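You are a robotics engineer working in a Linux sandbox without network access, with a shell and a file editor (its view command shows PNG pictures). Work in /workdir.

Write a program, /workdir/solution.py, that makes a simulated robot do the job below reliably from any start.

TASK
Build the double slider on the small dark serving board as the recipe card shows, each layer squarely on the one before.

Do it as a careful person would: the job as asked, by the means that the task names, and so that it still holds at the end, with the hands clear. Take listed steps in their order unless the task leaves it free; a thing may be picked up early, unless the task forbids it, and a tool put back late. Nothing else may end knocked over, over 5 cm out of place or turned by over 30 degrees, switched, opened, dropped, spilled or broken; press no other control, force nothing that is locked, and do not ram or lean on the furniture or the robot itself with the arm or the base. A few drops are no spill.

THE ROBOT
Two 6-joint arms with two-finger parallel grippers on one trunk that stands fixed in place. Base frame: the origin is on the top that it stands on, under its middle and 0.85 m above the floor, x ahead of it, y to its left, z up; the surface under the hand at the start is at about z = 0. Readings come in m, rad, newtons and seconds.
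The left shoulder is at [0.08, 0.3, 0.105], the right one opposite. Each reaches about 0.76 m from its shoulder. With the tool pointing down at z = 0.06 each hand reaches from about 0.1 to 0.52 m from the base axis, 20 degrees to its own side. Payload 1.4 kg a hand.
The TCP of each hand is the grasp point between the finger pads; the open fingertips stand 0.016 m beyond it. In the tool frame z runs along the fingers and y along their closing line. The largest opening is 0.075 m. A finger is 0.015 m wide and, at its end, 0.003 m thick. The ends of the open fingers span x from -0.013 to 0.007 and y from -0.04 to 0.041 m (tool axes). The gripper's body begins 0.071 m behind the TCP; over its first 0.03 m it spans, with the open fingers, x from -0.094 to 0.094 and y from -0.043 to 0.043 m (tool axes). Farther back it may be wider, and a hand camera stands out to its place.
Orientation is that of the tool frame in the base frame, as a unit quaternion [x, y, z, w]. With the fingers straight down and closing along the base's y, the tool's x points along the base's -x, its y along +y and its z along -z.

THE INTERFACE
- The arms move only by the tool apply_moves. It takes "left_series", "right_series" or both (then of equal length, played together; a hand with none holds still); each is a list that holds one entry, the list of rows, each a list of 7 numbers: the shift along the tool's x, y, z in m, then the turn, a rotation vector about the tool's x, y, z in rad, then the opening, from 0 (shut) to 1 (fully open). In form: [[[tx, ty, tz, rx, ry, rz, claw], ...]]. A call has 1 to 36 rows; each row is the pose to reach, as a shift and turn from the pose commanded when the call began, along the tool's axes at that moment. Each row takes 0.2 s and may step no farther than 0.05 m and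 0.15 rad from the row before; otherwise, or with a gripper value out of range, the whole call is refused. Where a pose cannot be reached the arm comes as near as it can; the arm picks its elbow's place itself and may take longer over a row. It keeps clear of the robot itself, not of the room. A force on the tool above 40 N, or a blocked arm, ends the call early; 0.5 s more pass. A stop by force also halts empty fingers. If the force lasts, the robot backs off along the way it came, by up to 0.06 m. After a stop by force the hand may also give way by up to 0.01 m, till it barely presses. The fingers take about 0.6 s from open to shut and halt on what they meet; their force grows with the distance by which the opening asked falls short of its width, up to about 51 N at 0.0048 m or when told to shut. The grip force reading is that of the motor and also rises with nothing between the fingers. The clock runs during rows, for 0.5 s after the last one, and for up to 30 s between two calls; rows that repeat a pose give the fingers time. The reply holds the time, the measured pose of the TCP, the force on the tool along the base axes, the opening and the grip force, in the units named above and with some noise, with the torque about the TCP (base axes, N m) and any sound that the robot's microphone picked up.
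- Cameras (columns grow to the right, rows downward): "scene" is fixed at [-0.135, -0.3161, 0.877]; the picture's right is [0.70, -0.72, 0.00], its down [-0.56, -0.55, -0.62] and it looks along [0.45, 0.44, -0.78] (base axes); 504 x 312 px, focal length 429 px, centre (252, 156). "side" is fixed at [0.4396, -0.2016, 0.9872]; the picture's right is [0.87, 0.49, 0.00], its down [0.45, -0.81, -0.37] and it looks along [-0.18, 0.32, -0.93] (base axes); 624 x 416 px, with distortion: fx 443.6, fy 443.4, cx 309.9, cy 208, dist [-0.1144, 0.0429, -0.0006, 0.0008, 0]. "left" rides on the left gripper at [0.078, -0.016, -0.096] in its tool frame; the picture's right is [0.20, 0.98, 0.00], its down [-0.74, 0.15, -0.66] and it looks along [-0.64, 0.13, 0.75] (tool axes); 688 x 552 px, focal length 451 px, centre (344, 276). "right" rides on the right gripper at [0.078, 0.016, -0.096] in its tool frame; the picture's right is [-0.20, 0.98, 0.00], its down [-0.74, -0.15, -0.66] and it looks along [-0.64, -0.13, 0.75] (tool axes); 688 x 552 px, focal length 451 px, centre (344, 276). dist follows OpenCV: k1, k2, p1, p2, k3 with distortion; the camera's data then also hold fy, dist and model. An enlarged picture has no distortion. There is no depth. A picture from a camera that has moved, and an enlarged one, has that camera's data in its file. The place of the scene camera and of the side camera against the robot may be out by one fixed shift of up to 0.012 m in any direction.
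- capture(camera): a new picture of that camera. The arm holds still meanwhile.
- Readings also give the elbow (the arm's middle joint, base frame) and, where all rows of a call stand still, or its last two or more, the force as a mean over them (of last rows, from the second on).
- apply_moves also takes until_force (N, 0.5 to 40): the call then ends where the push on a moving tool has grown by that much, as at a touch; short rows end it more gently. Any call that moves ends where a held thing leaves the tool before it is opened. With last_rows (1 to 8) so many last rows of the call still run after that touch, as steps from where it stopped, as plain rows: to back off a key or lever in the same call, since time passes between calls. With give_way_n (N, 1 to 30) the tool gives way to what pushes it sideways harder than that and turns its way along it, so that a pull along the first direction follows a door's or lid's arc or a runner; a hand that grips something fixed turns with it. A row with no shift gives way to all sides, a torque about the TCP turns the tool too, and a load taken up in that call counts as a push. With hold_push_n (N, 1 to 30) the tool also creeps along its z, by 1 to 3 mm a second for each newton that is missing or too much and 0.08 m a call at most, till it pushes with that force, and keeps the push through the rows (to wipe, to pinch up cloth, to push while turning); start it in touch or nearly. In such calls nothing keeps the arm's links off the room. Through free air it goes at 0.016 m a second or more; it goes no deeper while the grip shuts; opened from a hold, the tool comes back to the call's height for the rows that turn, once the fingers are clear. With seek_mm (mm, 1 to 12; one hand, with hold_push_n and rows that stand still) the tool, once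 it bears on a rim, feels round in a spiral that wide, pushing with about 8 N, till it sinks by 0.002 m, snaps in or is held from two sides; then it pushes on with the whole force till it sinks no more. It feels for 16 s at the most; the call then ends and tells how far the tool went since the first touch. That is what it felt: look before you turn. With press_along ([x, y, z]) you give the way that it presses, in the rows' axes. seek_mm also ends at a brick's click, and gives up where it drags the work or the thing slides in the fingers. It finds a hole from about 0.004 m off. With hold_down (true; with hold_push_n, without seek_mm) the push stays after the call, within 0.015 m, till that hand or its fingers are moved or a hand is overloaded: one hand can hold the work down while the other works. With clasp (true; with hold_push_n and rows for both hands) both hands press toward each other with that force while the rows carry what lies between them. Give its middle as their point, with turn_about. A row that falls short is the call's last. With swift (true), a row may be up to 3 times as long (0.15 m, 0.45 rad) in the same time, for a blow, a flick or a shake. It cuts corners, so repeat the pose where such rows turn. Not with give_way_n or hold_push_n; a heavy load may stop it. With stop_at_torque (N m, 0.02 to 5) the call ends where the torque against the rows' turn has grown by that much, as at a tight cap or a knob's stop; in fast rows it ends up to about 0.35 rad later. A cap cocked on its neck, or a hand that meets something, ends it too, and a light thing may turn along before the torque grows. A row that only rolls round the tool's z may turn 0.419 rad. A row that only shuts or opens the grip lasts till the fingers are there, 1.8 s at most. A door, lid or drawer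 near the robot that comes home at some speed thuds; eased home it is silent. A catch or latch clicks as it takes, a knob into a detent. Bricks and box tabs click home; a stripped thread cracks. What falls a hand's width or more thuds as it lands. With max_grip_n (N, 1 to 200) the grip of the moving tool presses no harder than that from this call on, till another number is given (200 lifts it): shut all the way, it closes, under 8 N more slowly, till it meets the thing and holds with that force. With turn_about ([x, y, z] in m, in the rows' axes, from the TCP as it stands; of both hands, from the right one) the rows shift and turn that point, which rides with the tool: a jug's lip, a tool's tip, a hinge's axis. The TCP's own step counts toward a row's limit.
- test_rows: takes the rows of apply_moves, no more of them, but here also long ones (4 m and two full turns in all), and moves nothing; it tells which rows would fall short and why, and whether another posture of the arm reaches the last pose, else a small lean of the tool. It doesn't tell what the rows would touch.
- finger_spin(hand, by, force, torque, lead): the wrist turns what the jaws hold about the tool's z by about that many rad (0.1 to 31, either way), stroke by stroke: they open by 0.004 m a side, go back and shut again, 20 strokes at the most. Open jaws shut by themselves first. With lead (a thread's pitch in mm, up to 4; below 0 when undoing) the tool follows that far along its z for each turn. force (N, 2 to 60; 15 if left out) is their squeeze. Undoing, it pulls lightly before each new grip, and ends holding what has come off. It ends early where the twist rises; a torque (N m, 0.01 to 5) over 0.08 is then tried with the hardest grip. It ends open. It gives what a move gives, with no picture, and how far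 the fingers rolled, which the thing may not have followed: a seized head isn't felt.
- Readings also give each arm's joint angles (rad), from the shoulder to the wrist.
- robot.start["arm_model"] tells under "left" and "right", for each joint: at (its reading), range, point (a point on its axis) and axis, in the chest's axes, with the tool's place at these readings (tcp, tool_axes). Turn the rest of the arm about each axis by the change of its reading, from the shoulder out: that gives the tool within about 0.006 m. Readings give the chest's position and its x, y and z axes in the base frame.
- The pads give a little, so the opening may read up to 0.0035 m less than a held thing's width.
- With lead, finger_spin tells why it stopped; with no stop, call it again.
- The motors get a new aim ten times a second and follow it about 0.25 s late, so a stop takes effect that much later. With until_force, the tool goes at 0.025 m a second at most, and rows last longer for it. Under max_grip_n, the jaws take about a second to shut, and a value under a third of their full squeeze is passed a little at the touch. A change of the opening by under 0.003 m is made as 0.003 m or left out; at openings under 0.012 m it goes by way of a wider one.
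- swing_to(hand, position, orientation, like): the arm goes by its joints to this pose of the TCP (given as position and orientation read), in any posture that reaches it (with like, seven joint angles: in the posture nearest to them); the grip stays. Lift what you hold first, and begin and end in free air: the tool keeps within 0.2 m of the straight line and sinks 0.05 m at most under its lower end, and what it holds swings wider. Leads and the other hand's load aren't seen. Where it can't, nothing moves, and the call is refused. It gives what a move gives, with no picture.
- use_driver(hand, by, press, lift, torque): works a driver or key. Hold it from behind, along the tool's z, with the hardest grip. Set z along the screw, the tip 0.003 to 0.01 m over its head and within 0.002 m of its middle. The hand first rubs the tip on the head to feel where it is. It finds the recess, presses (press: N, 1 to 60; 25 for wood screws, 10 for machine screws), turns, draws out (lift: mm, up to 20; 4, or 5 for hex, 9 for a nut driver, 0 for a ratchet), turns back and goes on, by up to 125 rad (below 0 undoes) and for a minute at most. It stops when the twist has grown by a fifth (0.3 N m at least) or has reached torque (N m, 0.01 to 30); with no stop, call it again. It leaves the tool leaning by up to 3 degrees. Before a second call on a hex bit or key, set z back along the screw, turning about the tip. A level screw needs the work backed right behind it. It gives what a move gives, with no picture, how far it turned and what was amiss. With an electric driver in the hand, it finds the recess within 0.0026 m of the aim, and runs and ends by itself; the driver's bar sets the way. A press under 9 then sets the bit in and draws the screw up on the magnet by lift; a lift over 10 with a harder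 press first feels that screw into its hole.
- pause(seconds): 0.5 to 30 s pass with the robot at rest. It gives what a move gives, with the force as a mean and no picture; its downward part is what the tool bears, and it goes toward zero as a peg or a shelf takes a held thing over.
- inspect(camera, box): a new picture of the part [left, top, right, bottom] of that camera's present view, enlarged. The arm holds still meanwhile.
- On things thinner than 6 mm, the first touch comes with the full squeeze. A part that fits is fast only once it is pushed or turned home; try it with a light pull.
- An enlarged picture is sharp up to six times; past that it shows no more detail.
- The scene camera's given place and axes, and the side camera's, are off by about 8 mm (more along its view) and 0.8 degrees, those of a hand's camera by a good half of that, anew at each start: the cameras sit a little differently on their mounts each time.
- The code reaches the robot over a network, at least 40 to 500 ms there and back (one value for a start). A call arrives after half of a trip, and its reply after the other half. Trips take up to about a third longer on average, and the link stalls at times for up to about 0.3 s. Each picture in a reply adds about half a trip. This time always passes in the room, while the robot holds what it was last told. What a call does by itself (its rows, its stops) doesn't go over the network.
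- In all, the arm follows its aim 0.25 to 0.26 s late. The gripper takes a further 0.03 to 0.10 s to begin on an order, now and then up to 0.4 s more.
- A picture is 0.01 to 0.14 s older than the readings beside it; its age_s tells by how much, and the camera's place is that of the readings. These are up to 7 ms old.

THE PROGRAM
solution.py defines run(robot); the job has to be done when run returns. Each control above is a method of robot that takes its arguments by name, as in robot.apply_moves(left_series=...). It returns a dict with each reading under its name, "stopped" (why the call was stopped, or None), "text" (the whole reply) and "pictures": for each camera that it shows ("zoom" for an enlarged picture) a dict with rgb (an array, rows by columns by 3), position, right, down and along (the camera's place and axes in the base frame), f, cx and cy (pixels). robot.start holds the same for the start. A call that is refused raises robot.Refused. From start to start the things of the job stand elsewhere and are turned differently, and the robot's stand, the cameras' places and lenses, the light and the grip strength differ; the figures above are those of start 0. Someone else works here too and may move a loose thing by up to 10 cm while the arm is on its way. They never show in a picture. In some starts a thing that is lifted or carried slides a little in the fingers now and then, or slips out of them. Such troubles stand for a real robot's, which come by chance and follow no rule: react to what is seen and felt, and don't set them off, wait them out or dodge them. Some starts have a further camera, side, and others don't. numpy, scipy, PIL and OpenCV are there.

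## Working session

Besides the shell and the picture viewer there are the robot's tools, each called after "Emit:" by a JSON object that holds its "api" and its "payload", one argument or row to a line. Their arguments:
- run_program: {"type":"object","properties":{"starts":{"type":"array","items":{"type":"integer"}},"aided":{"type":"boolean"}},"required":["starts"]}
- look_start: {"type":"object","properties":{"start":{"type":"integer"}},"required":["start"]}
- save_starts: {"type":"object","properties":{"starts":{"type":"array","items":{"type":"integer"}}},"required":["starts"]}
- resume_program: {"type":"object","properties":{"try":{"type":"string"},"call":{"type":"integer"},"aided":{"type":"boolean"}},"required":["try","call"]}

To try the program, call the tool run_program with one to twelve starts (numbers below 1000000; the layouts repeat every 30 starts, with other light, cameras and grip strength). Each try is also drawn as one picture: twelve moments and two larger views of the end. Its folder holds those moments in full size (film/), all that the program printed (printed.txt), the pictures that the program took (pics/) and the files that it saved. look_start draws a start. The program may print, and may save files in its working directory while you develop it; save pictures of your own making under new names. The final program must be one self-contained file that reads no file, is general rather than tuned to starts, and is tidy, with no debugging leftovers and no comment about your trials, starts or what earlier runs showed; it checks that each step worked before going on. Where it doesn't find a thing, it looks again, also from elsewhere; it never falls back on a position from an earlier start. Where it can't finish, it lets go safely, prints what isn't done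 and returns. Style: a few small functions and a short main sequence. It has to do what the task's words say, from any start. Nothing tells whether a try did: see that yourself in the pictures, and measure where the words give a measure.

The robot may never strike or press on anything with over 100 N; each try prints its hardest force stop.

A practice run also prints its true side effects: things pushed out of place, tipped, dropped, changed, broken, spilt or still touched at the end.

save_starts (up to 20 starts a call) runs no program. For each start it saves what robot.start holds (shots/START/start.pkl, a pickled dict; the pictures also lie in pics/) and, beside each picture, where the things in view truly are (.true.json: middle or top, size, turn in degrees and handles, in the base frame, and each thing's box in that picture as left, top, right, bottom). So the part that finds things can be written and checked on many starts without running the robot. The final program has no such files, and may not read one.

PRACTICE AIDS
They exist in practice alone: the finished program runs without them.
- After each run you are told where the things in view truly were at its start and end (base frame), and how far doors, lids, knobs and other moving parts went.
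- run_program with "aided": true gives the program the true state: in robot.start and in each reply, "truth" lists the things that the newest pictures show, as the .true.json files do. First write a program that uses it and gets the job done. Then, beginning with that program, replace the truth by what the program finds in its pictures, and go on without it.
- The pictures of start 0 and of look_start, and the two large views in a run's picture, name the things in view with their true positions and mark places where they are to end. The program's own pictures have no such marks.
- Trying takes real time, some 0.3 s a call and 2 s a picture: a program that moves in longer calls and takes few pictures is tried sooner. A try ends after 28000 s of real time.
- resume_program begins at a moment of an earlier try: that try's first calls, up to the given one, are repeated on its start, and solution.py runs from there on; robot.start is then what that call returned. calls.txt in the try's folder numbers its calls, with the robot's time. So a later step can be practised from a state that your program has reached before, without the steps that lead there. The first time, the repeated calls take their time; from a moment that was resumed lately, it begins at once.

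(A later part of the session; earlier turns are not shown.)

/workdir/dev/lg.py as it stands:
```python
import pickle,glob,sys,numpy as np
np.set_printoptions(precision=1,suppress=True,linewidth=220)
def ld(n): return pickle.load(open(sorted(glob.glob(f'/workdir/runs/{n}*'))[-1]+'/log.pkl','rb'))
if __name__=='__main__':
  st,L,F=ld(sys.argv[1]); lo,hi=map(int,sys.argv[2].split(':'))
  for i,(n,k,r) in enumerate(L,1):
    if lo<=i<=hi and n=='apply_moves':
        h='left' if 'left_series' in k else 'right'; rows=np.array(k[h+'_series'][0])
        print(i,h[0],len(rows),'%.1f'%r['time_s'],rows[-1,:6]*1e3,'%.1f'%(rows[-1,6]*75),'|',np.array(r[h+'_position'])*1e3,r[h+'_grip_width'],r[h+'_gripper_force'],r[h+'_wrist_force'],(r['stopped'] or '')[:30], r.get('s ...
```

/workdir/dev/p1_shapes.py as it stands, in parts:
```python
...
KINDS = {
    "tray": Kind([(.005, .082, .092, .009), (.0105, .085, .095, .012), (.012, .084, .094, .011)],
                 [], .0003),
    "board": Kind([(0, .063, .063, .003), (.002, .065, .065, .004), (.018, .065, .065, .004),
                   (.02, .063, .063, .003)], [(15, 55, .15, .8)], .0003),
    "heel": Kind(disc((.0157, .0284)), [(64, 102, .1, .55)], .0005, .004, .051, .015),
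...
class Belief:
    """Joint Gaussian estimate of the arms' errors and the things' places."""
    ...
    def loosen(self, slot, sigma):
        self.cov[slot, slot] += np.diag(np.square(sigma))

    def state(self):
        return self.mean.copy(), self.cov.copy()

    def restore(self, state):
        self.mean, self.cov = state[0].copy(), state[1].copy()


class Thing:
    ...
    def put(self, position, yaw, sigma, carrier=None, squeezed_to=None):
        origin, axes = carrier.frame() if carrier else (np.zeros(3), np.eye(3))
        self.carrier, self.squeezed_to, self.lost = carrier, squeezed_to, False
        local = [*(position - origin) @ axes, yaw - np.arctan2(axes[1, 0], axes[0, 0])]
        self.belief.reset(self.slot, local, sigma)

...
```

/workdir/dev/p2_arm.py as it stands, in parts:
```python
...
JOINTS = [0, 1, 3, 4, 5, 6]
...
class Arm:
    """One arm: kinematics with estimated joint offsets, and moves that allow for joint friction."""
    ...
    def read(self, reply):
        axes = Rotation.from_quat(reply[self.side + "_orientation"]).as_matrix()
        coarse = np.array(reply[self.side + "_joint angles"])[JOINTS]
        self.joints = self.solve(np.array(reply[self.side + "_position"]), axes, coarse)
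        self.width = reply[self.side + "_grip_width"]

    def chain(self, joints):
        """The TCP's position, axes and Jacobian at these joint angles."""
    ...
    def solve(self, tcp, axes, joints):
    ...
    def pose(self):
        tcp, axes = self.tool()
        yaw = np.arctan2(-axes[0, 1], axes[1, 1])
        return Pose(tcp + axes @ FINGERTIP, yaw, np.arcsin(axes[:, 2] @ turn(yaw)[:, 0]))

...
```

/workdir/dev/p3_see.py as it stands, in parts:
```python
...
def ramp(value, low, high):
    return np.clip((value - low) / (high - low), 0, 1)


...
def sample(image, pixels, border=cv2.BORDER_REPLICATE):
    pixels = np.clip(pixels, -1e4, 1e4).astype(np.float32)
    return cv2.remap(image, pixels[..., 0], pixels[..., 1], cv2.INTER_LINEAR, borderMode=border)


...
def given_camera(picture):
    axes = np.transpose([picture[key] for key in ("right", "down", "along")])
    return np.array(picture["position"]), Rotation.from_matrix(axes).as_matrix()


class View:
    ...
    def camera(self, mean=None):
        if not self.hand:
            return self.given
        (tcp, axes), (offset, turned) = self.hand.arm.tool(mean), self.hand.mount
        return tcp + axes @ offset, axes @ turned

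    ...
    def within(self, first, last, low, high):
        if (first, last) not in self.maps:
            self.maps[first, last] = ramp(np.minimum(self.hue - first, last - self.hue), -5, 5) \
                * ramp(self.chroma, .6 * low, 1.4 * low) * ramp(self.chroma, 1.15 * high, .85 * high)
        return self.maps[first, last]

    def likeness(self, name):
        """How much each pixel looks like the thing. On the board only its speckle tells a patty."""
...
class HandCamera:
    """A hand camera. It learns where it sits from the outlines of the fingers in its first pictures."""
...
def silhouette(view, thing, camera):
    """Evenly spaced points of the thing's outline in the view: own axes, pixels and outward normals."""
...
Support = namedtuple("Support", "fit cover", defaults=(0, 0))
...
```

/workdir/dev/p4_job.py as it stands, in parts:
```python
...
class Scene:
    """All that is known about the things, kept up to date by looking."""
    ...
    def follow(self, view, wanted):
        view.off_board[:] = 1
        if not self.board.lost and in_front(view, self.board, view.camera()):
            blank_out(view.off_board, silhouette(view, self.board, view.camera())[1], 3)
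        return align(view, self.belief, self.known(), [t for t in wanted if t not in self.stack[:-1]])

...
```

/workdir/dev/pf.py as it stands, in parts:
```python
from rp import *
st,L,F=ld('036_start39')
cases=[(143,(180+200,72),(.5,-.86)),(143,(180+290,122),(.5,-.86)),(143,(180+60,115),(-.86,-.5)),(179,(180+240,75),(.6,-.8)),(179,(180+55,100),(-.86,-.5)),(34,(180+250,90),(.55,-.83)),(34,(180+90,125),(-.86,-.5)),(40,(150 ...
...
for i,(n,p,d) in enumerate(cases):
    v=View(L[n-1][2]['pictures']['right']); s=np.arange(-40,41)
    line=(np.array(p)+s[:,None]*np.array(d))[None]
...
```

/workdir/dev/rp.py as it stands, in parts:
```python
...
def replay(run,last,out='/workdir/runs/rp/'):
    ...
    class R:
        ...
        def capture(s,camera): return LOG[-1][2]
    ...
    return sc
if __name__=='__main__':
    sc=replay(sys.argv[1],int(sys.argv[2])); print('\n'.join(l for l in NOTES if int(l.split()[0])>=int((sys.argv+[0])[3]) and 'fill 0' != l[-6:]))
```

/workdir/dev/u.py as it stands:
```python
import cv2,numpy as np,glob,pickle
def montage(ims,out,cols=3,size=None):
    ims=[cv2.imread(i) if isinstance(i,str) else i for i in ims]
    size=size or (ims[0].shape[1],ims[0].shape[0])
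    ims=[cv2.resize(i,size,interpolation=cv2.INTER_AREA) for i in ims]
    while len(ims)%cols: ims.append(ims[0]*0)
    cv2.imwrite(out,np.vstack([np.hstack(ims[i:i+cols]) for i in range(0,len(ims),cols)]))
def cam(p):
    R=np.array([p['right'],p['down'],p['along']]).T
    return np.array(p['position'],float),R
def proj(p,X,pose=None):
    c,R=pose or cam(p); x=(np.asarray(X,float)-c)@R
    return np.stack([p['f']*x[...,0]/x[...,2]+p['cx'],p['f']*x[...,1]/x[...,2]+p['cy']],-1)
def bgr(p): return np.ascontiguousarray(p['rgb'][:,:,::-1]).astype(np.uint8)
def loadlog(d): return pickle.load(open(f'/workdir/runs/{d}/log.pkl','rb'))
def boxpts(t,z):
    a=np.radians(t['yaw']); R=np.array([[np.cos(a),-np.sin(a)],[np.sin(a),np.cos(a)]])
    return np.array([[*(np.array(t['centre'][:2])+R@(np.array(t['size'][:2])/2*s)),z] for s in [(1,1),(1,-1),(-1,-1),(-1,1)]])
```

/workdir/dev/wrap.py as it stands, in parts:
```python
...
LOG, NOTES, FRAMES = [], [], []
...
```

View /workdir/dev/m.png

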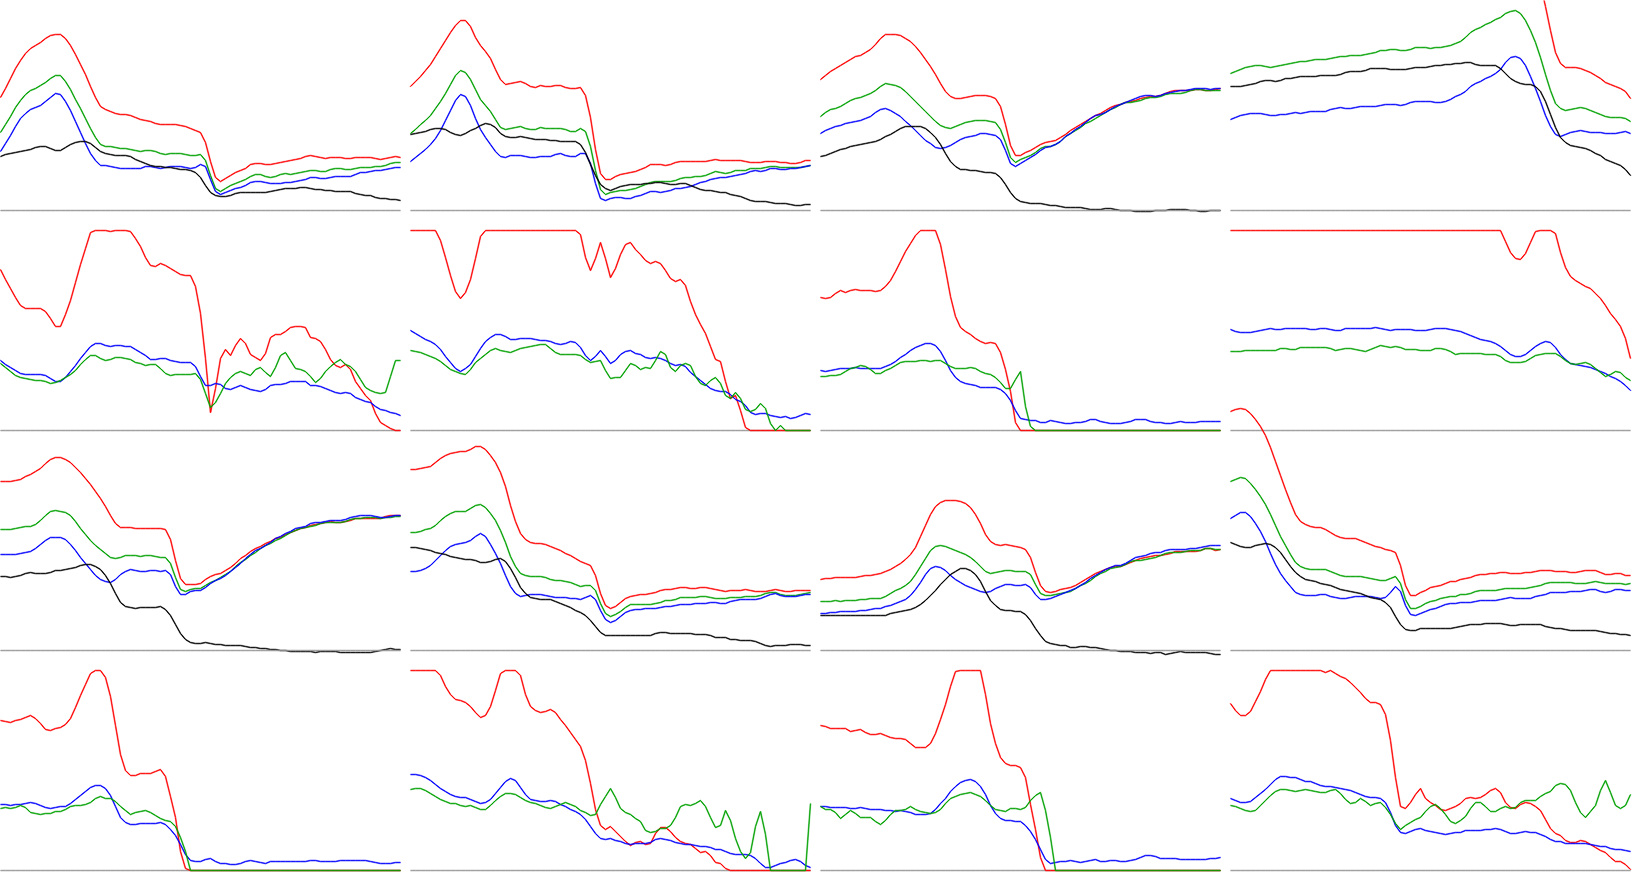

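```bash
cd /workdir/dev; nproc; cat > be.py <<'E'
"""board edge variants on replays"""
import sys,rp,multiprocessing as mp
from rp import *
def mk(var):
  def fe(view, name, pixels, normals, reach):
    steps = np.arange(-reach - 4, reach + 5)
    lines = pixels[:, None] + normals[:, None] * steps[:, None]
    rgb, like = sample(view.rgb, lines), sample(view.likeness(name), lines)
    for fringe in KINDS[name].colours[1:]:
        telling = sample(view.off_board | (name == "tomato"), lines)
        like = np.maximum(like, sample(view.within(*fringe), lines) * telling)
    slope = np.linalg.norm(rgb[:, 2:] - rgb[:, :-2], axis=-1)
    if name == "board" and var==0:
        like = like * (.4 + .6 * ramp(sample(view.chroma, lines), .2, .42))
    drop = np.clip((like[:, :-8] + like[:, 1:-7] - like[:, 7:-1] - like[:, 8:]) / 2, 0, 1)
    if name == "board" and var>0:
        light=np.log(rgb[...,0]+3)
        dark=light[:,2:-6]-light[:,6:-2]
        sharp=slope[:,3:-3]/(rgb[:,4:-4].mean(-1)+8)
        if var==1: drop=np.maximum(drop,like[:,1:-7]*ramp(dark,.15,.7))*ramp(sharp,.04,.15)
        if var==2: drop=np.maximum(drop,like[:,1:-7]*ramp(dark,.25,.8))*ramp(sharp,.08,.25)
        if var==3: drop=np.maximum(drop,like[:,1:-7]*ramp(dark,.1,.5))*ramp(sharp,.08,.25)
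        if var==4: drop=drop*ramp(sharp,.08,.25)
    rows, best = np.arange(len(rgb)), np.argmax(drop * np.sqrt(slope[:, 3:-3]), axis=1)
    before, peak, after = (slope[rows, best + k] for k in (2, 3, 4))
    fine = np.clip(.5 * (before - after) / np.minimum(before - 2 * peak + after, -1e-6), -1, 1)
    return drop[rows, best] > .3, steps[best + 4] + fine
  return fe
def job(a):
    run,var,last=a
    cv2.setNumThreads(1)
    rp.find_edges=mk(var); rp.debug=lambda *a:None
    fits=[];errs={}
    old=Scene.look
    def look(s,arm):
        r=old(s,arm)
        if s.board in r and r[s.board].cover>.3: fits.append(r[s.board].fit)
        errs.setdefault(arm.side,[]).append(s.belief.mean[arm.slot][:6].copy())
        return r
    Scene.look=look
    replay(run,last,f'/tmp/rp_{os.getpid()}/'); Scene.look=old
    return np.mean(fits),np.mean(np.array(fits)<.7),max(np.abs(np.array(e[4:])-np.median(e,0)).max() for e in errs.values() if len(e)>5)
if __name__=='__main__':
    runs=[(os.path.basename(d),200 if '036_start39' in d else 130) for d in sorted(glob.glob('/workdir/runs/03[56]_*'))]
    V=eval(sys.argv[1])
    with mp.Pool(os.cpu_count()) as p: R=np.array(p.map(job,[(r,v,l) for r,l in runs for v in V],1)).reshape(len(runs),len(V),3)
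    for (r,l),x in zip(runs,R): print(r,' | '.join('%.2f %.2f %3.0f'%(a,b,c*1e3) for a,b,c in x))
    print('mean       ',' | '.join('%.3f %.2f %3.0f'%(a,b,c*1e3) for a,b,c in R.mean(0)))
E
export OMP_NUM_THREADS=1 OPENBLAS_NUM_THREADS=1; time python3 be.py "[0,1,2,3,4]"
```

```text
2
Still running in the background as job /tmp/bash_jobs.1000/29f7c04e4446 (pid 9709).
```

```bash
J=/tmp/bash_jobs.1000/29f7c04e4446; ls $J; cat $J/rc 2>/dev/null; cat $J/stdout $J/stderr; ps aux | grep be.py | head -5
```

```text
pid
rc
stderr
stdout
waiter
0
2
035_start32 0.89 0.05  22 | 0.95 0.00  12 | 0.94 0.00  26 | 0.93 0.00  29 | 0.94 0.00  27
035_start34 0.95 0.00  10 | 0.80 0.17  19 | 0.79 0.17  17 | 0.78 0.17  24 | 0.92 0.00  11
035_start36 0.92 0.00  25 | 0.91 0.09  26 | 0.93 0.04  26 | 0.86 0.14  28 | 0.92 0.00  25
035_start37 0.95 0.00  15 | 0.95 0.00  15 | 0.94 0.00  15 | 0.95 0.00  15 | 0.93 0.00  17
035_start38 0.91 0.04  11 | 0.82 0.18  14 | 0.86 0.13  10 | 0.80 0.18  14 | 0.94 0.00  11
035_start39 0.85 0.24  37 | 0.89 0.11  79 | 0.79 0.24  42 | 0.85 0.17  71 | 0.78 0.29  42
036_start37 0.96 0.00  30 | 0.95 0.05  21 | 0.95 0.05  20 | 0.95 0.05  22 | 0.95 0.00  31
036_start39 0.74 0.33 106 | 0.78 0.29 113 | 0.76 0.27 106 | 0.76 0.29 112 | 0.78 0.33  86
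036_start40 0.90 0.04  31 | 0.85 0.12  33 | 0.85 0.12  37 | 0.83 0.12  23 | 0.89 0.04  33
036_start41 0.83 0.12  40 | 0.88 0.09  45 | 0.91 0.04  41 | 0.85 0.17  55 | 0.90 0.04  41
036_start42 0.92 0.04  18 | 0.97 0.00  19 | 0.96 0.00  19 | 0.95 0.00  17 | 0.95 0.00  19
036_start43 0.99 0.00  20 | 0.95 0.05  19 | 0.96 0.00  19 | 0.95 0.05  19 | 0.96 0.00  19
036_start45 0.86 0.04  16 | 0.92 0.04  13 | 0.88 0.04  14 | 0.84 0.14  18 | 0.86 0.04  16
mean        0.895 0.07  29 | 0.894 0.09  33 | 0.888 0.09  30 | 0.869 0.11  34 | 0.902 0.06  29

real	14m20.439s
user	27m49.936s
sys	0m10.106s
agent     9743  0.0  0.0   4320  2668 ?        S    19:39   0:00 grep be.py
```

```bash
cd /workdir/dev; export OMP_NUM_THREADS=1 OPENBLAS_NUM_THREADS=1; python3 lg.py 036_start39 139:205 | cut -c1-190; python3 - <<'E'
from lg import *
import cv2
from u import montage
st,L,F=ld('036_start39')
ims=[]
for n in (141,143,153,179,147,157,183,199):
    r=L[n-1][2]['pictures']['right']['rgb'][:460,:,::-1]
    im=(255*(r/255.)**.7).astype('uint8').copy(); cv2.putText(im,str(n),(5,30),0,1,(0,255,255),2); ims.append(im)
montage(ims,'m.png',4,(430,288))
E
```

```text
140 r 18 230.2 [-234.7   33.8   88.6  -33.9   11.1  -79.2] 51.0 | [390.3  56.8  83.3] 0.0511 0.0 [-8.7, -9.2, -2.7]  
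142 r 4 232.5 [  3.   15.6 -10.1  -4.  -52.7 -33.9] 51.0 | [373.7  63.7  78.2] 0.0511 0.7 [7.0, 7.6, 1.9]  
144 r 8 235.1 [-32.4  -4.7  45.   -5.2  55.5   7.6] 51.0 | [411.9  94.9  66.1] 0.0511 0.3 [-10.1, -12.7, -4.6]  
145 r 4 236.5 [-13.9   2.6   2.    6.8 -57.2  10.4] 51.0 | [415.  103.3  68.7] 0.0511 0.3 [-9.2, -11.0, -3.5]  
146 r 4 238.0 [  2.    2.1  -9.4 -10.1   0.2   0.2] 51.0 | [410.  104.   61.1] 0.0511 0.1 [9.0, 9.0, 2.5]  
148 r 5 240.0 [  6.4  -9.9   5.7   3.1  56.  -12.8] 51.0 | [415.6  97.   68.5] 0.0511 0.1 [-10.0, -10.9, -4.8]  
149 r 4 241.4 [ 0.2  0.2  0.4 -1.6  1.3 -1.7] 51.0 | [416.   97.4  68.8] 0.0511 0.0 [-9.6, -9.6, -4.3]  
150 r 4 242.9 [-0.1  0.1  0.5 -1.  -0.  -1.6] 51.0 | [416.1  97.5  68.8] 0.0511 0.1 [-10.3, -11.0, -3.2]  
152 r 7 245.6 [ 31.6  -4.8 -45.    4.8 -59.   12.5] 51.0 | [387.7  60.   85.7] 0.0511 0.3 [5.2, 6.7, 3.1]  
154 r 8 248.2 [-27.4   6.6  48.1 -18.7  60.6 -34.1] 51.0 | [417.   95.3  66. ] 0.0511 0.4 [-9.8, -11.6, -3.1]  
155 r 4 249.7 [-0.1  0.9  0.5 -1.5 -0.  -1.3] 51.0 | [417.8  95.7  66.1] 0.0511 0.6 [-9.6, -11.3, -4.4]  
156 r 4 251.2 [-22.8   1.  -19.7   1.2 -97.6  -5.2] 51.0 | [422.9 102.   72.3] 0.0511 0.1 [0.2, -1.2, -1.6]  
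158 r 4 253.0 [20.2 -9.2 16.7  3.8 93.5  8.9] 51.0 | [424.8  95.3  66.9] 0.0511 0.5 [-8.4, -9.8, -3.7]  
159 r 4 254.4 [-11.9   4.4 -10.9  -1.5 -56.   -9.8] 51.0 | [425.8 100.4  67.6] 0.0511 0.1 [7.7, 7.8, 3.0]  
160 r 4 256.0 [  0.9   0.6 -10.3  -0.8  10.2   0.5] 51.0 | [425.6  98.7  67.9] 0.0511 0.2 [1.9, 2.5, -2.9]  
162 r 4 257.8 [10.6 -8.9 20.3  4.1 44.7 12.6] 51.0 | [426.6  94.3  69.8] 0.0511 0.3 [-8.9, -9.1, -2.5]  
163 r 4 259.2 [-12.5  -2.6 -12.7  18.8 -58.   -2.3] 51.0 | [429.4  95.7  74.3] 0.0511 0.0 [-4.1, -4.2, -2.0]  
164 r 4 260.7 [ 0.1  0.9  0.5 -0.   0.2 20.8] 51.0 | [430.4  98.4  74.5] 0.0511 0.3 [6.1, 6.7, 1.8]  
166 r 4 262.5 [  0.2  -4.1  -0.    2.3   0.5 -21.1] 51.0 | [431.1  96.6  67. ] 0.0511 0.6 [-2.4, -2.8, -3.1]  
167 r 4 263.9 [12.3 -0.7 11.3 -0.2 54.8  2.5] 51.0 | [429.3  93.2  67.8] 0.0511 0.0 [-9.6, -8.5, -3.8]  
168 r 4 265.4 [-21.1   0.2 -20.1   4.  -89.9  18.6] 51.0 | [433.8  97.8  77.4] 0.0511 0.3 [0.8, 0.4, -1.5]  
170 r 7 268.0 [ 15.2  -0.3  18.3 -16.   33.9 -18.5] 51.0 | [430.4  96.7  53.6] 0.0511 0.4 [9.7, 11.5, 3.3]  
171 r 5 269.7 [-0.4 -2.6 -9.7 15.9  6.3 23.2] 51.0 | [431.7  93.9  54. ] 0.0511 0.2 [0.4, 2.6, -2.8]  
172 r 4 271.1 [-0.8 -0.6 -1.2  1.7 -2.9  0.6] 51.0 | [432.8  93.   60.7] 0.0511 1.1 [-2.3, -1.5, -3.2]  
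174 r 4 272.9 [  0.6   7.1   8.8  -5.5  -8.3 -10.7] 51.0 | [429.9  96.5  54. ] 0.0511 0.1 [10.4, 10.6, 1.7]  
175 r 4 274.4 [-0.8 -5.6 -9.3  4.8  4.   9.7] 51.0 | [430.7  93.2  56.8] 0.0511 0.0 [-0.9, 0.2, -4.1]  
176 r 4 275.9 [ -9.4  -0.4   1.2   1.7 -38.7  -1.4] 51.0 | [434.5  95.4  64.6] 0.0511 0.1 [-1.1, 0.3, -2.0]  
178 r 8 278.4 [ 46.8  11.  -45.   -8.6  30.2  -6.6] 51.0 | [389.6  60.2  89.5] 0.0511 0.2 [7.1, 6.8, 3.3]  
180 r 8 281.0 [-27.2   4.3  54.8 -34.9  60.  -47.4] 51.0 | [422.6  95.2  66.9] 0.0511 0.7 [-10.3, -10.8, -4.1]  
181 r 4 282.5 [ 0.3  1.3  0.4 -3.   1.7 -2.7] 51.0 | [423.5  96.   67.7] 0.0511 0.1 [-9.1, -8.6, -2.6]  
182 r 4 283.9 [ 0.   0.8  0.3 -0.6  0.6 -1.3] 51.0 | [423.2  96.2  66.8] 0.0511 0.3 [-10.1, -10.3, -3.4]  
184 r 4 285.7 [ -2.5 -10.2   0.5   5.9  -4.3   2.3] 51.0 | [429.   94.4  67. ] 0.0511 0.5 [-9.7, -10.0, -3.9]  
185 r 4 287.2 [-12.2   6.3 -15.8  -1.  -54.9 -13.5] 51.0 | [427.8  97.7  64.8] 0.0511 0.2 [0.4, -0.8, -1.4]  
186 r 4 288.7 [-0.7  1.3 -8.3 -0.2  2.7 18.8] 51.0 | [427.2  98.3  70.1] 0.0511 0.4 [3.1, 2.9, -1.6]  
188 r 4 290.4 [11.6 -8.  21.8  1.2 50.2 -5.5] 51.0 | [431.9  96.7  72.3] 0.0511 0.2 [-5.2, -5.1, -0.7]  
189 r 4 291.9 [-11.7   6.1 -14.9  -0.4 -51.9   6.4] 51.0 | [429.   99.3  66.6] 0.0511 0.2 [9.1, 8.8, 1.8]  
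190 r 4 293.4 [ 0.  -7.5 -8.3 24.   3.9  7.6] 51.0 | [431.3  95.4  76.1] 0.0511 0.4 [-3.0, -2.6, -3.4]  
192 r 4 295.1 [12.1 -0.2 22.5 -3.1 52.7  2.2] 51.0 | [430.8  94.9  69.2] 0.0511 0.1 [-8.3, -10.0, -2.8]  
193 r 4 296.6 [ 0.4 -0.9  0.4  5.2  2.1  0.1] 51.0 | [430.8  94.6  69.3] 0.0511 0.3 [-6.6, -6.0, -1.1]  
194 r 4 298.1 [ 0.4 -0.1  0.4  0.5  1.8  0.1] 51.0 | [430.9  94.6  69.3] 0.0511 0.1 [-6.4, -6.2, -1.4]  
196 r 6 300.2 [ -7.4  -5.9  -3.7   7.3 -55.8 -14.8] 51.0 | [432.3  96.7  55. ] 0.0511 0.2 [9.1, 10.6, 2.0]  
197 r 4 301.7 [ -0.6   2.6  -0.4 -21.   -3.6   1.5] 51.0 | [433.6  96.2  55. ] 0.0511 0.3 [7.8, 9.3, 2.2]  
198 r 4 303.2 [-0.1 -0.7 -0.5  0.6 -0.9  1.1] 51.0 | [433.7  96.1  55.1] 0.0511 0.2 [7.2, 9.1, 2.5]  
200 r 3 304.9 [0. 0. 0. 0. 0. 0.] 75.0 | [434.3  95.9  54. ] 0.0749 0.0 [10.8, 10.9, 2.6]  
201 r 12 308.0 [ 78.6   7.8  73.   -5.7 311.8  21.1] 75.0 | [424.   84.   46.3] 0.0749 0.1 [-1.7, -3.4, 18.8]  
203 r 31 315.2 [ 281.7 -433.4  -58.7  121.1  -62.6 1015.5] 75.0 | [ 577.7 -353.3   35.7] 0.0738 0.0 [-5.2, 12.2, 11.0]  
204 l 31 322.1 [  42.9 -174.2   51.5  149.  -128.8 1939.2] 75.0 | [250.8 164.7  73.8] 0.0749 0.2 [-2.3, 4.4, -2.0]  
205 l 3 323.4 [0. 0. 0. 0. 0. 0.] 71.6 | [250.8 164.4  73.8] 0.0711 0.0 [-3.6, 4.2, -2.6]  
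```

View /workdir/dev/m.png

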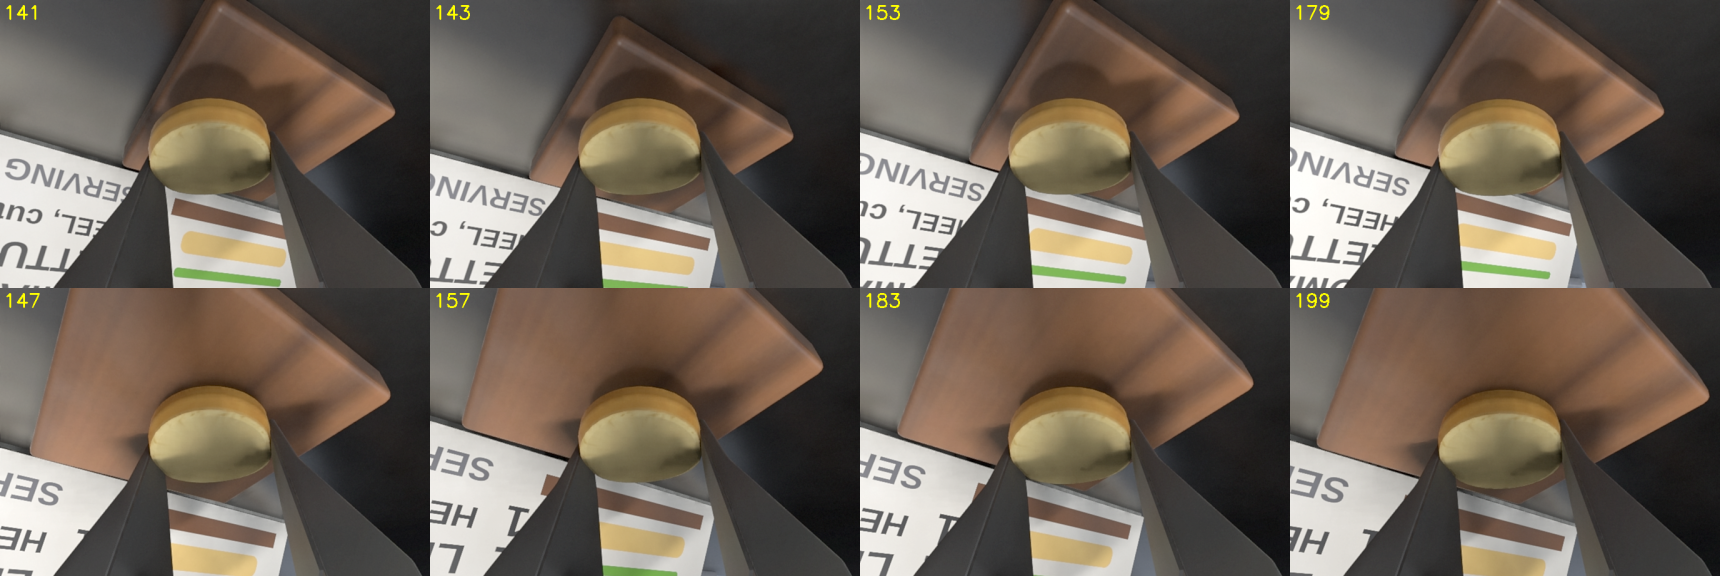

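```bash
cd /workdir/dev; export OMP_NUM_THREADS=1 OPENBLAS_NUM_THREADS=1; cat > bf.py <<'E'
import sys,rp
from rp import *
import be
from u import montage
np.set_printoptions(precision=0,suppress=True,linewidth=200)
rp.debug=lambda *a:None
run=sys.argv[1]
sc=replay(run,int(sys.argv[2])); st,L,F=ld(run); arm=sc.arms[1]; cam=sc.cameras[arm]; b=sc.belief
print('mount',cam.mount[0]*1e3)
base=b.state(); rp.find_edges=be.mk(4); ims=[]
heel=sc.foods[0]
for n in eval(sys.argv[3]):
    LOG.append(L[n-2]); arm.read(L[n-2][2]); LOG.append(L[n-1])
    view=cam.capture(False); best=None
    for dx,dy in product((-.012,0,.012),repeat=2):
        b.restore(base); b.cov[:]=np.eye(len(b.cov))*1e-12
        b.loosen(arm.slot,[1e-6]*8+[.01]); b.loosen(heel.slot,[.003,.001,.003,.1])
        sc.board.put(np.array([.43+dx,.095+dy,0]),0.03,(.03,.03,1e-5,.2))
        s=sc.follow(view,[sc.board,heel]).get(sc.board,Support())
        if best is None or s.fit>best[0].fit: best=s,b.state()
    b.restore(best[1])
    print(n,'fit %.2f'%best[0].fit,'board',sc.board.position*1e3,'%.1f'%np.degrees(sc.board.yaw),'dz %.1f'%(1e3*(b.mean[arm.slot][8]-base[0][arm.slot][8])),'tip',arm.pose.tip*1e3,'J',arm.joints*100, 'age',list(L[n-1][2]['pictures'].values())[0].get('age_s'))
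    im=(255*(np.clip(view.rgb[:460,:,::-1],0,255)/255)**.7).astype('uint8').copy()
    cv2.polylines(im,[silhouette(view,sc.board,view.camera())[1].astype(np.int32)],True,(255,255,0)); cv2.putText(im,str(n),(5,30),0,1,(0,255,255),2); ims.append(im)
montage(ims,'m.png',4,(430,288))
E
time python3 bf.py 036_start39 24 "[32,34,38,44,52,58,79,141,143,147,153,157,169,179,183,199]"
```

```text
mount [ 76.  17. -88.]
32 fit 0.55 board [430.  84.   0.] -1.5 dz -0.2 tip [ 277. -185.  140.] J [ 52. -54. 212.  94. 155.  -0.] age 0.035
34 fit 0.79 board [427.  92.   0.] 0.6 dz -4.1 tip [392.  49.  57.] J [ 84.  75.  96. 114. 156.   1.] age 0.046
38 fit 0.77 board [454.  84.   0.] -0.8 dz -8.1 tip [428.  92.  38.] J [ 85. 116.  24. 140. 156.   2.] age 0.041
44 fit 0.90 board [453.  86.   0.] 0.1 dz -9.0 tip [460.  75.  31.] J [ 79. 116.  28. 134. 157.   0.] age 0.043
52 fit 0.93 board [454.  84.   0.] -0.4 dz -9.0 tip [451.  82.  36.] J [ 80. 120.  16. 140. 156.   3.] age 0.025
58 fit 1.00 board [448.  86.   0.] -0.2 dz -7.5 tip [432.  75.  65.] J [ 82. 120.   6. 153. 156.   3.] age 0.044
79 fit 1.00 board [450.  84.   0.] -0.3 dz -8.4 tip [436.  71.  50.] J [ 81. 123.   5. 153. 156.   2.] age 0.014
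141 fit 0.84 board [427.  91.   0.] 0.5 dz -3.7 tip [407.  48.  56.] J [ 81.  68. 108. 100. 155.   3.] age 0.014
143 fit 0.60 board [427.  91.   0.] 0.5 dz -5.2 tip [391.  54.  49.] J [ 85.  63. 118.  93. 155.   2.] age 0.035
147 fit 0.88 board [434.  90.   0.] 0.1 dz -6.7 tip [427.  94.  29.] J [ 85.  95.  70. 110. 155.   2.] age 0.033
153 fit 0.84 board [430.  89.   0.] 0.2 dz -5.4 tip [405.  51.  57.] J [ 82.  66. 111.  97. 155.   1.] age 0.018
157 fit 0.97 board [441.  88.   0.] 0.2 dz -7.4 tip [441.  94.  41.] J [ 83.  98.  60. 114. 154.  -2.] age 0.016
169 fit 1.00 board [450.  83.   0.] -0.6 dz -7.3 tip [451.  90.  46.] J [ 81. 104.  47. 121. 154.  -3.] age 0.016
179 fit 0.89 board [430.  89.   0.] 0.2 dz -5.6 tip [406.  52.  60.] J [ 82.  66. 110.  98. 153.  -2.] age 0.016
183 fit 0.99 board [442.  87.   0.] 0.3 dz -5.8 tip [440.  88.  38.] J [ 82.  99.  59. 117. 152.  -5.] age 0.017
199 fit 1.00 board [446.  85.   0.] -0.2 dz -7.5 tip [451.  88.  24.] J [ 81. 104.  56. 116. 153.  -7.] age 0.042
real	0m15.001s
user	0m14.642s
sys	0m0.527s
```

View /workdir/dev/m.png

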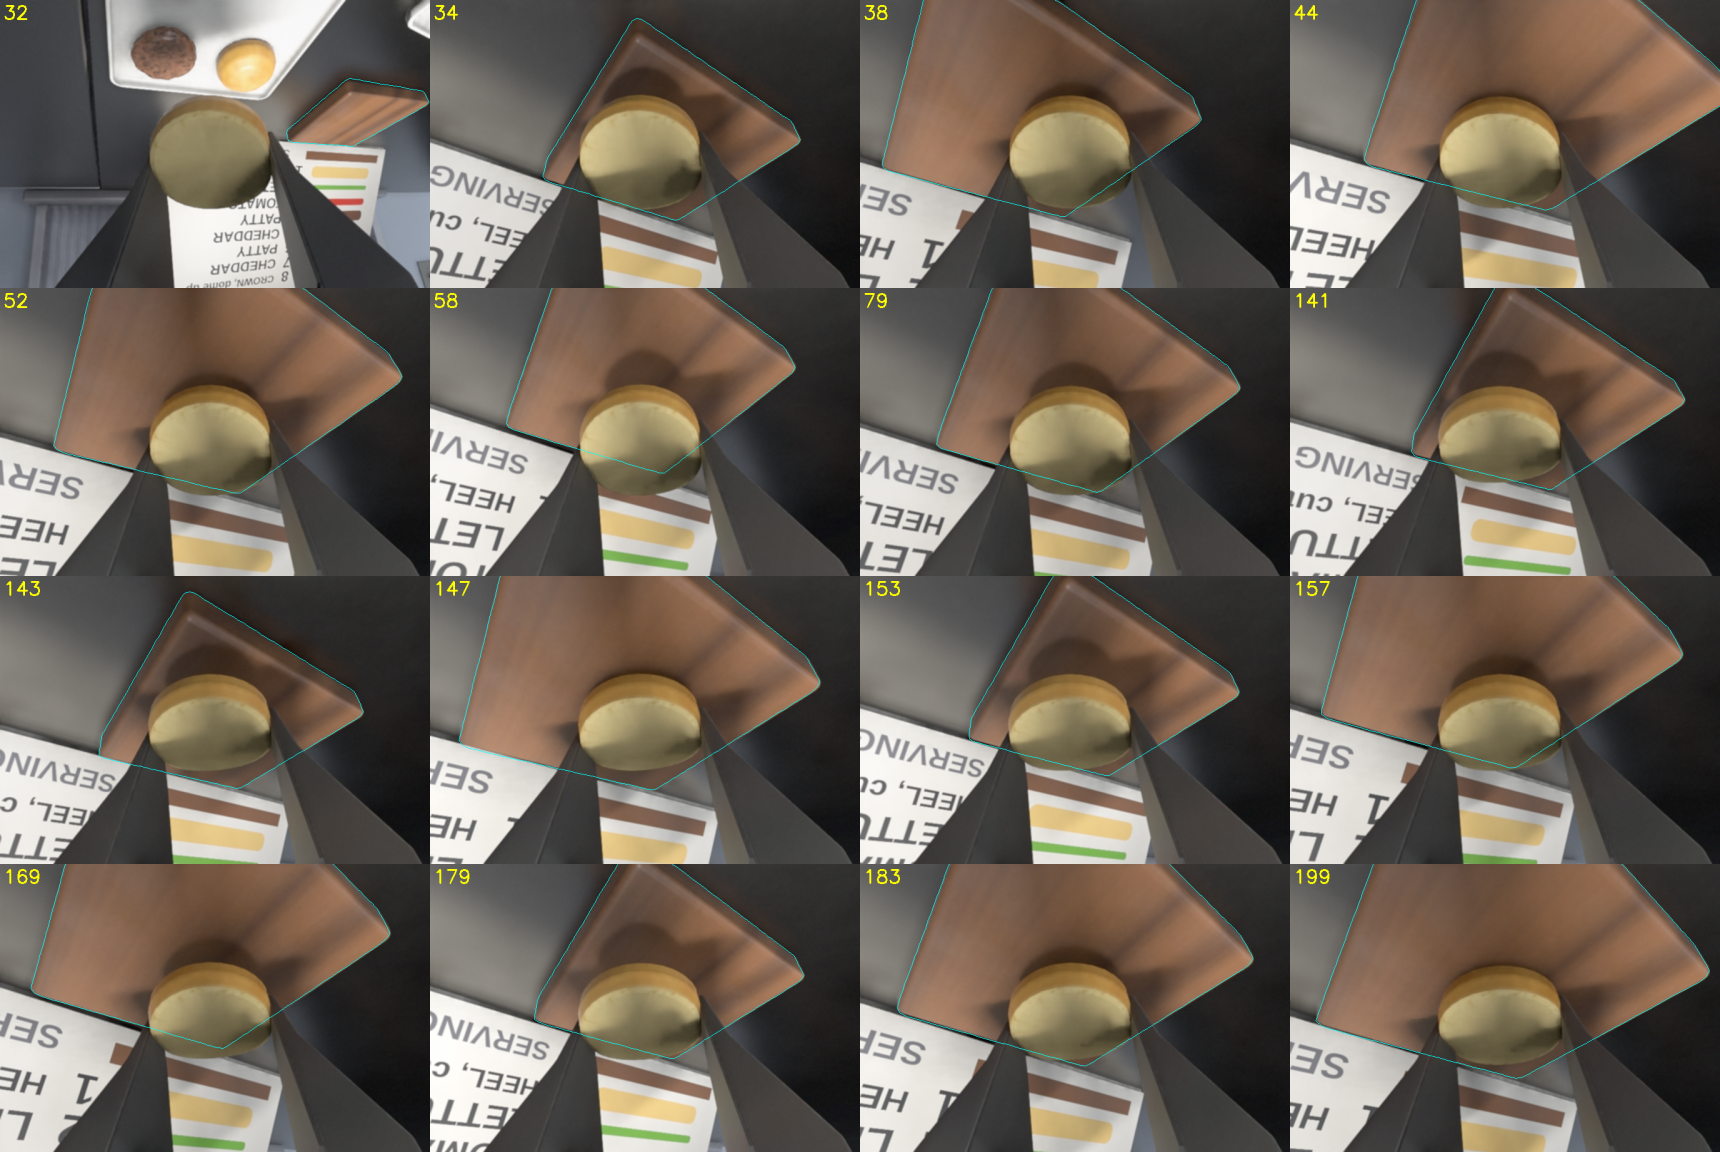

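```bash
cd /workdir/dev; export OMP_NUM_THREADS=1 OPENBLAS_NUM_THREADS=1; cat > bg.py <<'E'
from rp import *
np.set_printoptions(precision=1,suppress=True,linewidth=200)
st,L,F=ld('036_start39')
class R: start=st
a=Arm(R(),'right',Belief()); c=HandCamera(a)
print(a.pivots*1e3); print(a.hinges*100)
for n in [19,22,24,32,34,38,44,52,58,79,141,143,147,153,157,169,179,183,199]:
    r=L[n-2][2]; a.read(r); p=L[n-1][2]['pictures']['right']; g=given_camera(p)
    place=g[0]+g[1]@c.tool_in_camera[0]
    q=np.array(r['right_joint angles'])[JOINTS]
    j=a.solve(place,g[1]@c.tool_in_camera[1],a.joints)
    print(n,'read',np.array(r['right_position'])*1e3,'cam-read',(place-r['right_position'])*1e3,'fk(q)-read',(a.chain(q)[0]-r['right_position'])*1e3,'res',(a.chain(j)[0]-place)*1e3,'q',q*100,'F',r['right_wrist_force'],r['right_wrist_torque'], np.array(r['chest position'])*1e3)
E
python3 bg.py
```

```text
[[  59.9 -300.1   64.1]
 [  79.9 -299.9  105. ]
 [ 193.4 -298.8  343.4]
 [ 444.8 -296.4  364. ]
 [ 483.4 -296.   289.6]
 [ 443.5 -296.   254.7]]
[[   0.     0.   100. ]
 [  -1.   100.     0. ]
 [  -1.   100.     0. ]
 [  -1.   100.     0. ]
 [-100.    -1.     1.1]
 [  -1.2    1.3 -100. ]]
19 read [255.  -97.8  25.6] cam-read [0.3 0.2 0.1] fk(q)-read [ 0.  0. -0.] res [-0. -0. -0.] q [ 78.7  14.  206.5  79.1 154.5   0.7] F [-1.5, 1.0, 3.4] [-0.13, 0.01, -0.08] [ -0.1  -0.1 105. ]
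22 read [ 232.1 -118.3   67.9] cam-read [0.2 0.2 0.2] fk(q)-read [0.1 0.1 0.7] res [-0. -0. -0.] q [ 79.2  -3.  206.6  95.5 154.3   1. ] F [4.5, 3.3, 1.7] [-0.09, -0.04, 0.05] [ -0.1  -0.1 105. ]
24 read [334.9   1.5  81.3] cam-read [0.4 0.2 0.1] fk(q)-read [-0.   0.1  0.7] res [-0. -0. -0.] q [ 81.9  57.1 124.4 117.3 153.9  -0.3] F [-6.5, -8.0, -3.1] [0.05, -0.05, -0.1] [ -0.1  -0.1 105. ]
32 read [ 261.2 -181.9  167.4] cam-read [0.  0.1 0. ] fk(q)-read [-0.3  0.2 -0.2] res [ 0. -0.  0.] q [ 51.5 -53.9 212.2  94.2 154.6  -0.3] F [-4.4, -0.5, -4.8] [-0.04, 0.09, -0.06] [ -0.1  -0.1 105. ]
34 read [375.7  59.   83.1] cam-read [0.2 0.3 0.1] fk(q)-read [-0.1  0.4  0.2] res [-0. -0. -0.] q [ 84.5  74.2  96.5 113.4 155.9   1.2] F [-8.2, -10.5, -3.9] [0.05, -0.1, -0.08] [ -0.1  -0.1 105. ]
38 read [410.1 101.2  68.8] cam-read [0.3 0.3 0. ] fk(q)-read [0.  0.1 0.2] res [-0.1 -0.1 -0. ] q [ 84.8 111.7  33.2 134.9 155.9   2.1] F [-4.3, -4.5, -0.9] [-0.01, -0.14, 0.05] [ -0.1  -0.1 105. ]
44 read [442.6  83.8  62.8] cam-read [ 0.4  0.2 -0.1] fk(q)-read [-0.1 -0.3 -0.6] res [-0.4 -0.4 -0.2] q [ 78.5 120.1  19.4 138.1 156.6   0.2] F [-0.1, -0.3, -3.4] [-0.01, 0.0, 0.06] [ -0.1  -0.1 105. ]
52 read [433.5  90.   68. ] cam-read [0.3 0.6 0.2] fk(q)-read [-0.   0.1  0.8] res [-0. -0. -0.] q [ 80.1 122.5  11.7 142.6 155.9   3. ] F [-4.3, -3.9, -6.2] [-0.04, 0.07, 0.06] [ -0.1  -0.1 105. ]
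58 read [414.9  83.8  95.3] cam-read [ 0.1  0.  -0.2] fk(q)-read [-0.2  0.1  0. ] res [-0. -0. -0.] q [ 81.7 120.4   3.8 153.8 155.3   2.6] F [4.6, 3.9, 3.0] [0.03, -0.08, -0.07] [ -0.1  -0.1 105. ]
79 read [418.3  79.9  80.4] cam-read [0.4 0.2 0.3] fk(q)-read [-0.   0.1  0.6] res [-0. -0. -0.] q [ 80.8 123.4   3.5 153.9 155.5   2.1] F [1.2, 1.5, -2.5] [0.1, -0.03, 0.05] [ -0.1  -0.1 105. ]
141 read [390.3  56.8  83.3] cam-read [-0.   0.4  0. ] fk(q)-read [ 0.1 -0.4 -0.1] res [-0. -0. -0.] q [ 81.3  67.9 108.4  99.8 154.8   2.6] F [-8.7, -9.2, -2.7] [0.02, -0.04, -0.1] [ -0.1  -0.1 105. ]
143 read [373.7  63.7  78.2] cam-read [ 0.1  0.1 -0.1] fk(q)-read [ 0.1 -0.1  0.2] res [-0. -0. -0.] q [ 85.   63.2 118.3  93.  155.2   2.3] F [7.0, 7.6, 1.9] [-0.02, 0.12, -0.03] [ -0.1  -0.1 105. ]
147 read [410.  104.   61.1] cam-read [-0.2 -0.4 -2.1] fk(q)-read [ 0.7 -0.4  0.3] res [-0. -0.  0.] q [ 84.8  94.6  70.3 109.8 155.2   1.9] F [9.0, 9.0, 2.5] [-0.08, 0.04, 0.04] [ -0.1  -0.1 105. ]
153 read [387.7  60.   85.7] cam-read [0.4 0.3 0.2] fk(q)-read [-0.3 -0.4 -0.4] res [-0. -0. -0.] q [ 82.4  65.8 111.4  97.  154.8   0.5] F [5.2, 6.7, 3.1] [-0.08, 0.05, -0.09] [ -0.1  -0.1 105. ]
157 read [422.9 102.   72.3] cam-read [0.3 0.2 0. ] fk(q)-read [ 0.5 -0.3 -0. ] res [-0. -0. -0.] q [ 82.7  97.2  61.6 113.4 153.8  -2.1] F [0.2, -1.2, -1.6] [-0.13, 0.02, -0.08] [ -0.1  -0.1 105. ]
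169 read [433.8  97.8  77.4] cam-read [0.2 0.1 0.1] fk(q)-read [-0.5  0.1 -0.1] res [-0. -0. -0.] q [ 81.  102.8  48.9 120.3 153.8  -3.5] F [0.8, 0.4, -1.5] [-0.08, 0.09, 0.06] [ -0.1  -0.1 105. ]
179 read [389.6  60.2  89.5] cam-read [0.1 0.2 0.3] fk(q)-read [-0.1  0.3  0.1] res [-0. -0. -0.] q [ 81.9  65.6 110.3  97.2 153.2  -2.1] F [7.1, 6.8, 3.3] [-0.01, 0.09, 0.03] [ -0.1  -0.1 105. ]
183 read [423.2  96.2  66.8] cam-read [0.  0.4 0.2] fk(q)-read [-0.5  0.2 -0. ] res [-0. -0. -0.] q [ 81.9  98.8  60.2 116.1 152.2  -5.4] F [-10.1, -10.3, -3.4] [0.0, -0.12, -0.06] [ -0.1  -0.1 105. ]
199 read [433.7  96.1  55.1] cam-read [0.2 0.3 0.1] fk(q)-read [-0.1 -0.1  0.4] res [-0. -0. -0.] q [ 80.6 102.8  57.2 114.7 152.4  -7.3] F [7.2, 9.1, 2.5] [-0.09, 0.01, -0.05] [ -0.1  -0.1 105. ]
```

```bash
cd /workdir/dev; ls ../runs/036_start39/film; python3 - <<'E'
import cv2,glob,numpy as np
f=sorted(glob.glob('/workdir/runs/036_start39/film/*'))
ims=[]
for x in f[1:7]:
    im=cv2.imread(x); h,w=im.shape[:2]
    c=im[:int(h*.75),int(w*.05):int(w*.75)]
    ims.append(cv2.resize((255*(c/255.)**.65).astype('uint8'),(600,400),interpolation=cv2.INTER_CUBIC))
print(h,w)
cv2.imwrite('m.png',np.vstack([np.hstack(ims[:3]),np.hstack(ims[3:])]))
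E
sed -n '30,46p' ../runs/036_start39/calls.txt | cut -c1-100
```

```text
00_0s.png
01_26s.png
02_72s.png
03_95s.png
04_133s.png
05_187s.png
06_262s.png
07_373s.png
08_469s.png
09_552s.png
10_649s.png
11_743s.png
400 640
30 62.4 s capture
31 66.4 s apply_moves
32 66.5 s capture
33 71.5 s apply_moves
34 71.7 s capture
35 74.2 s apply_moves
36 75.6 s apply_moves
37 77.3 s apply_moves
38 77.4 s capture
39 80.3 s apply_moves
40 80.4 s capture
41 83.3 s apply_moves
42 85.0 s apply_moves
43 86.5 s apply_moves
44 86.6 s capture
45 88.6 s apply_moves
46 90.4 s apply_moves
```

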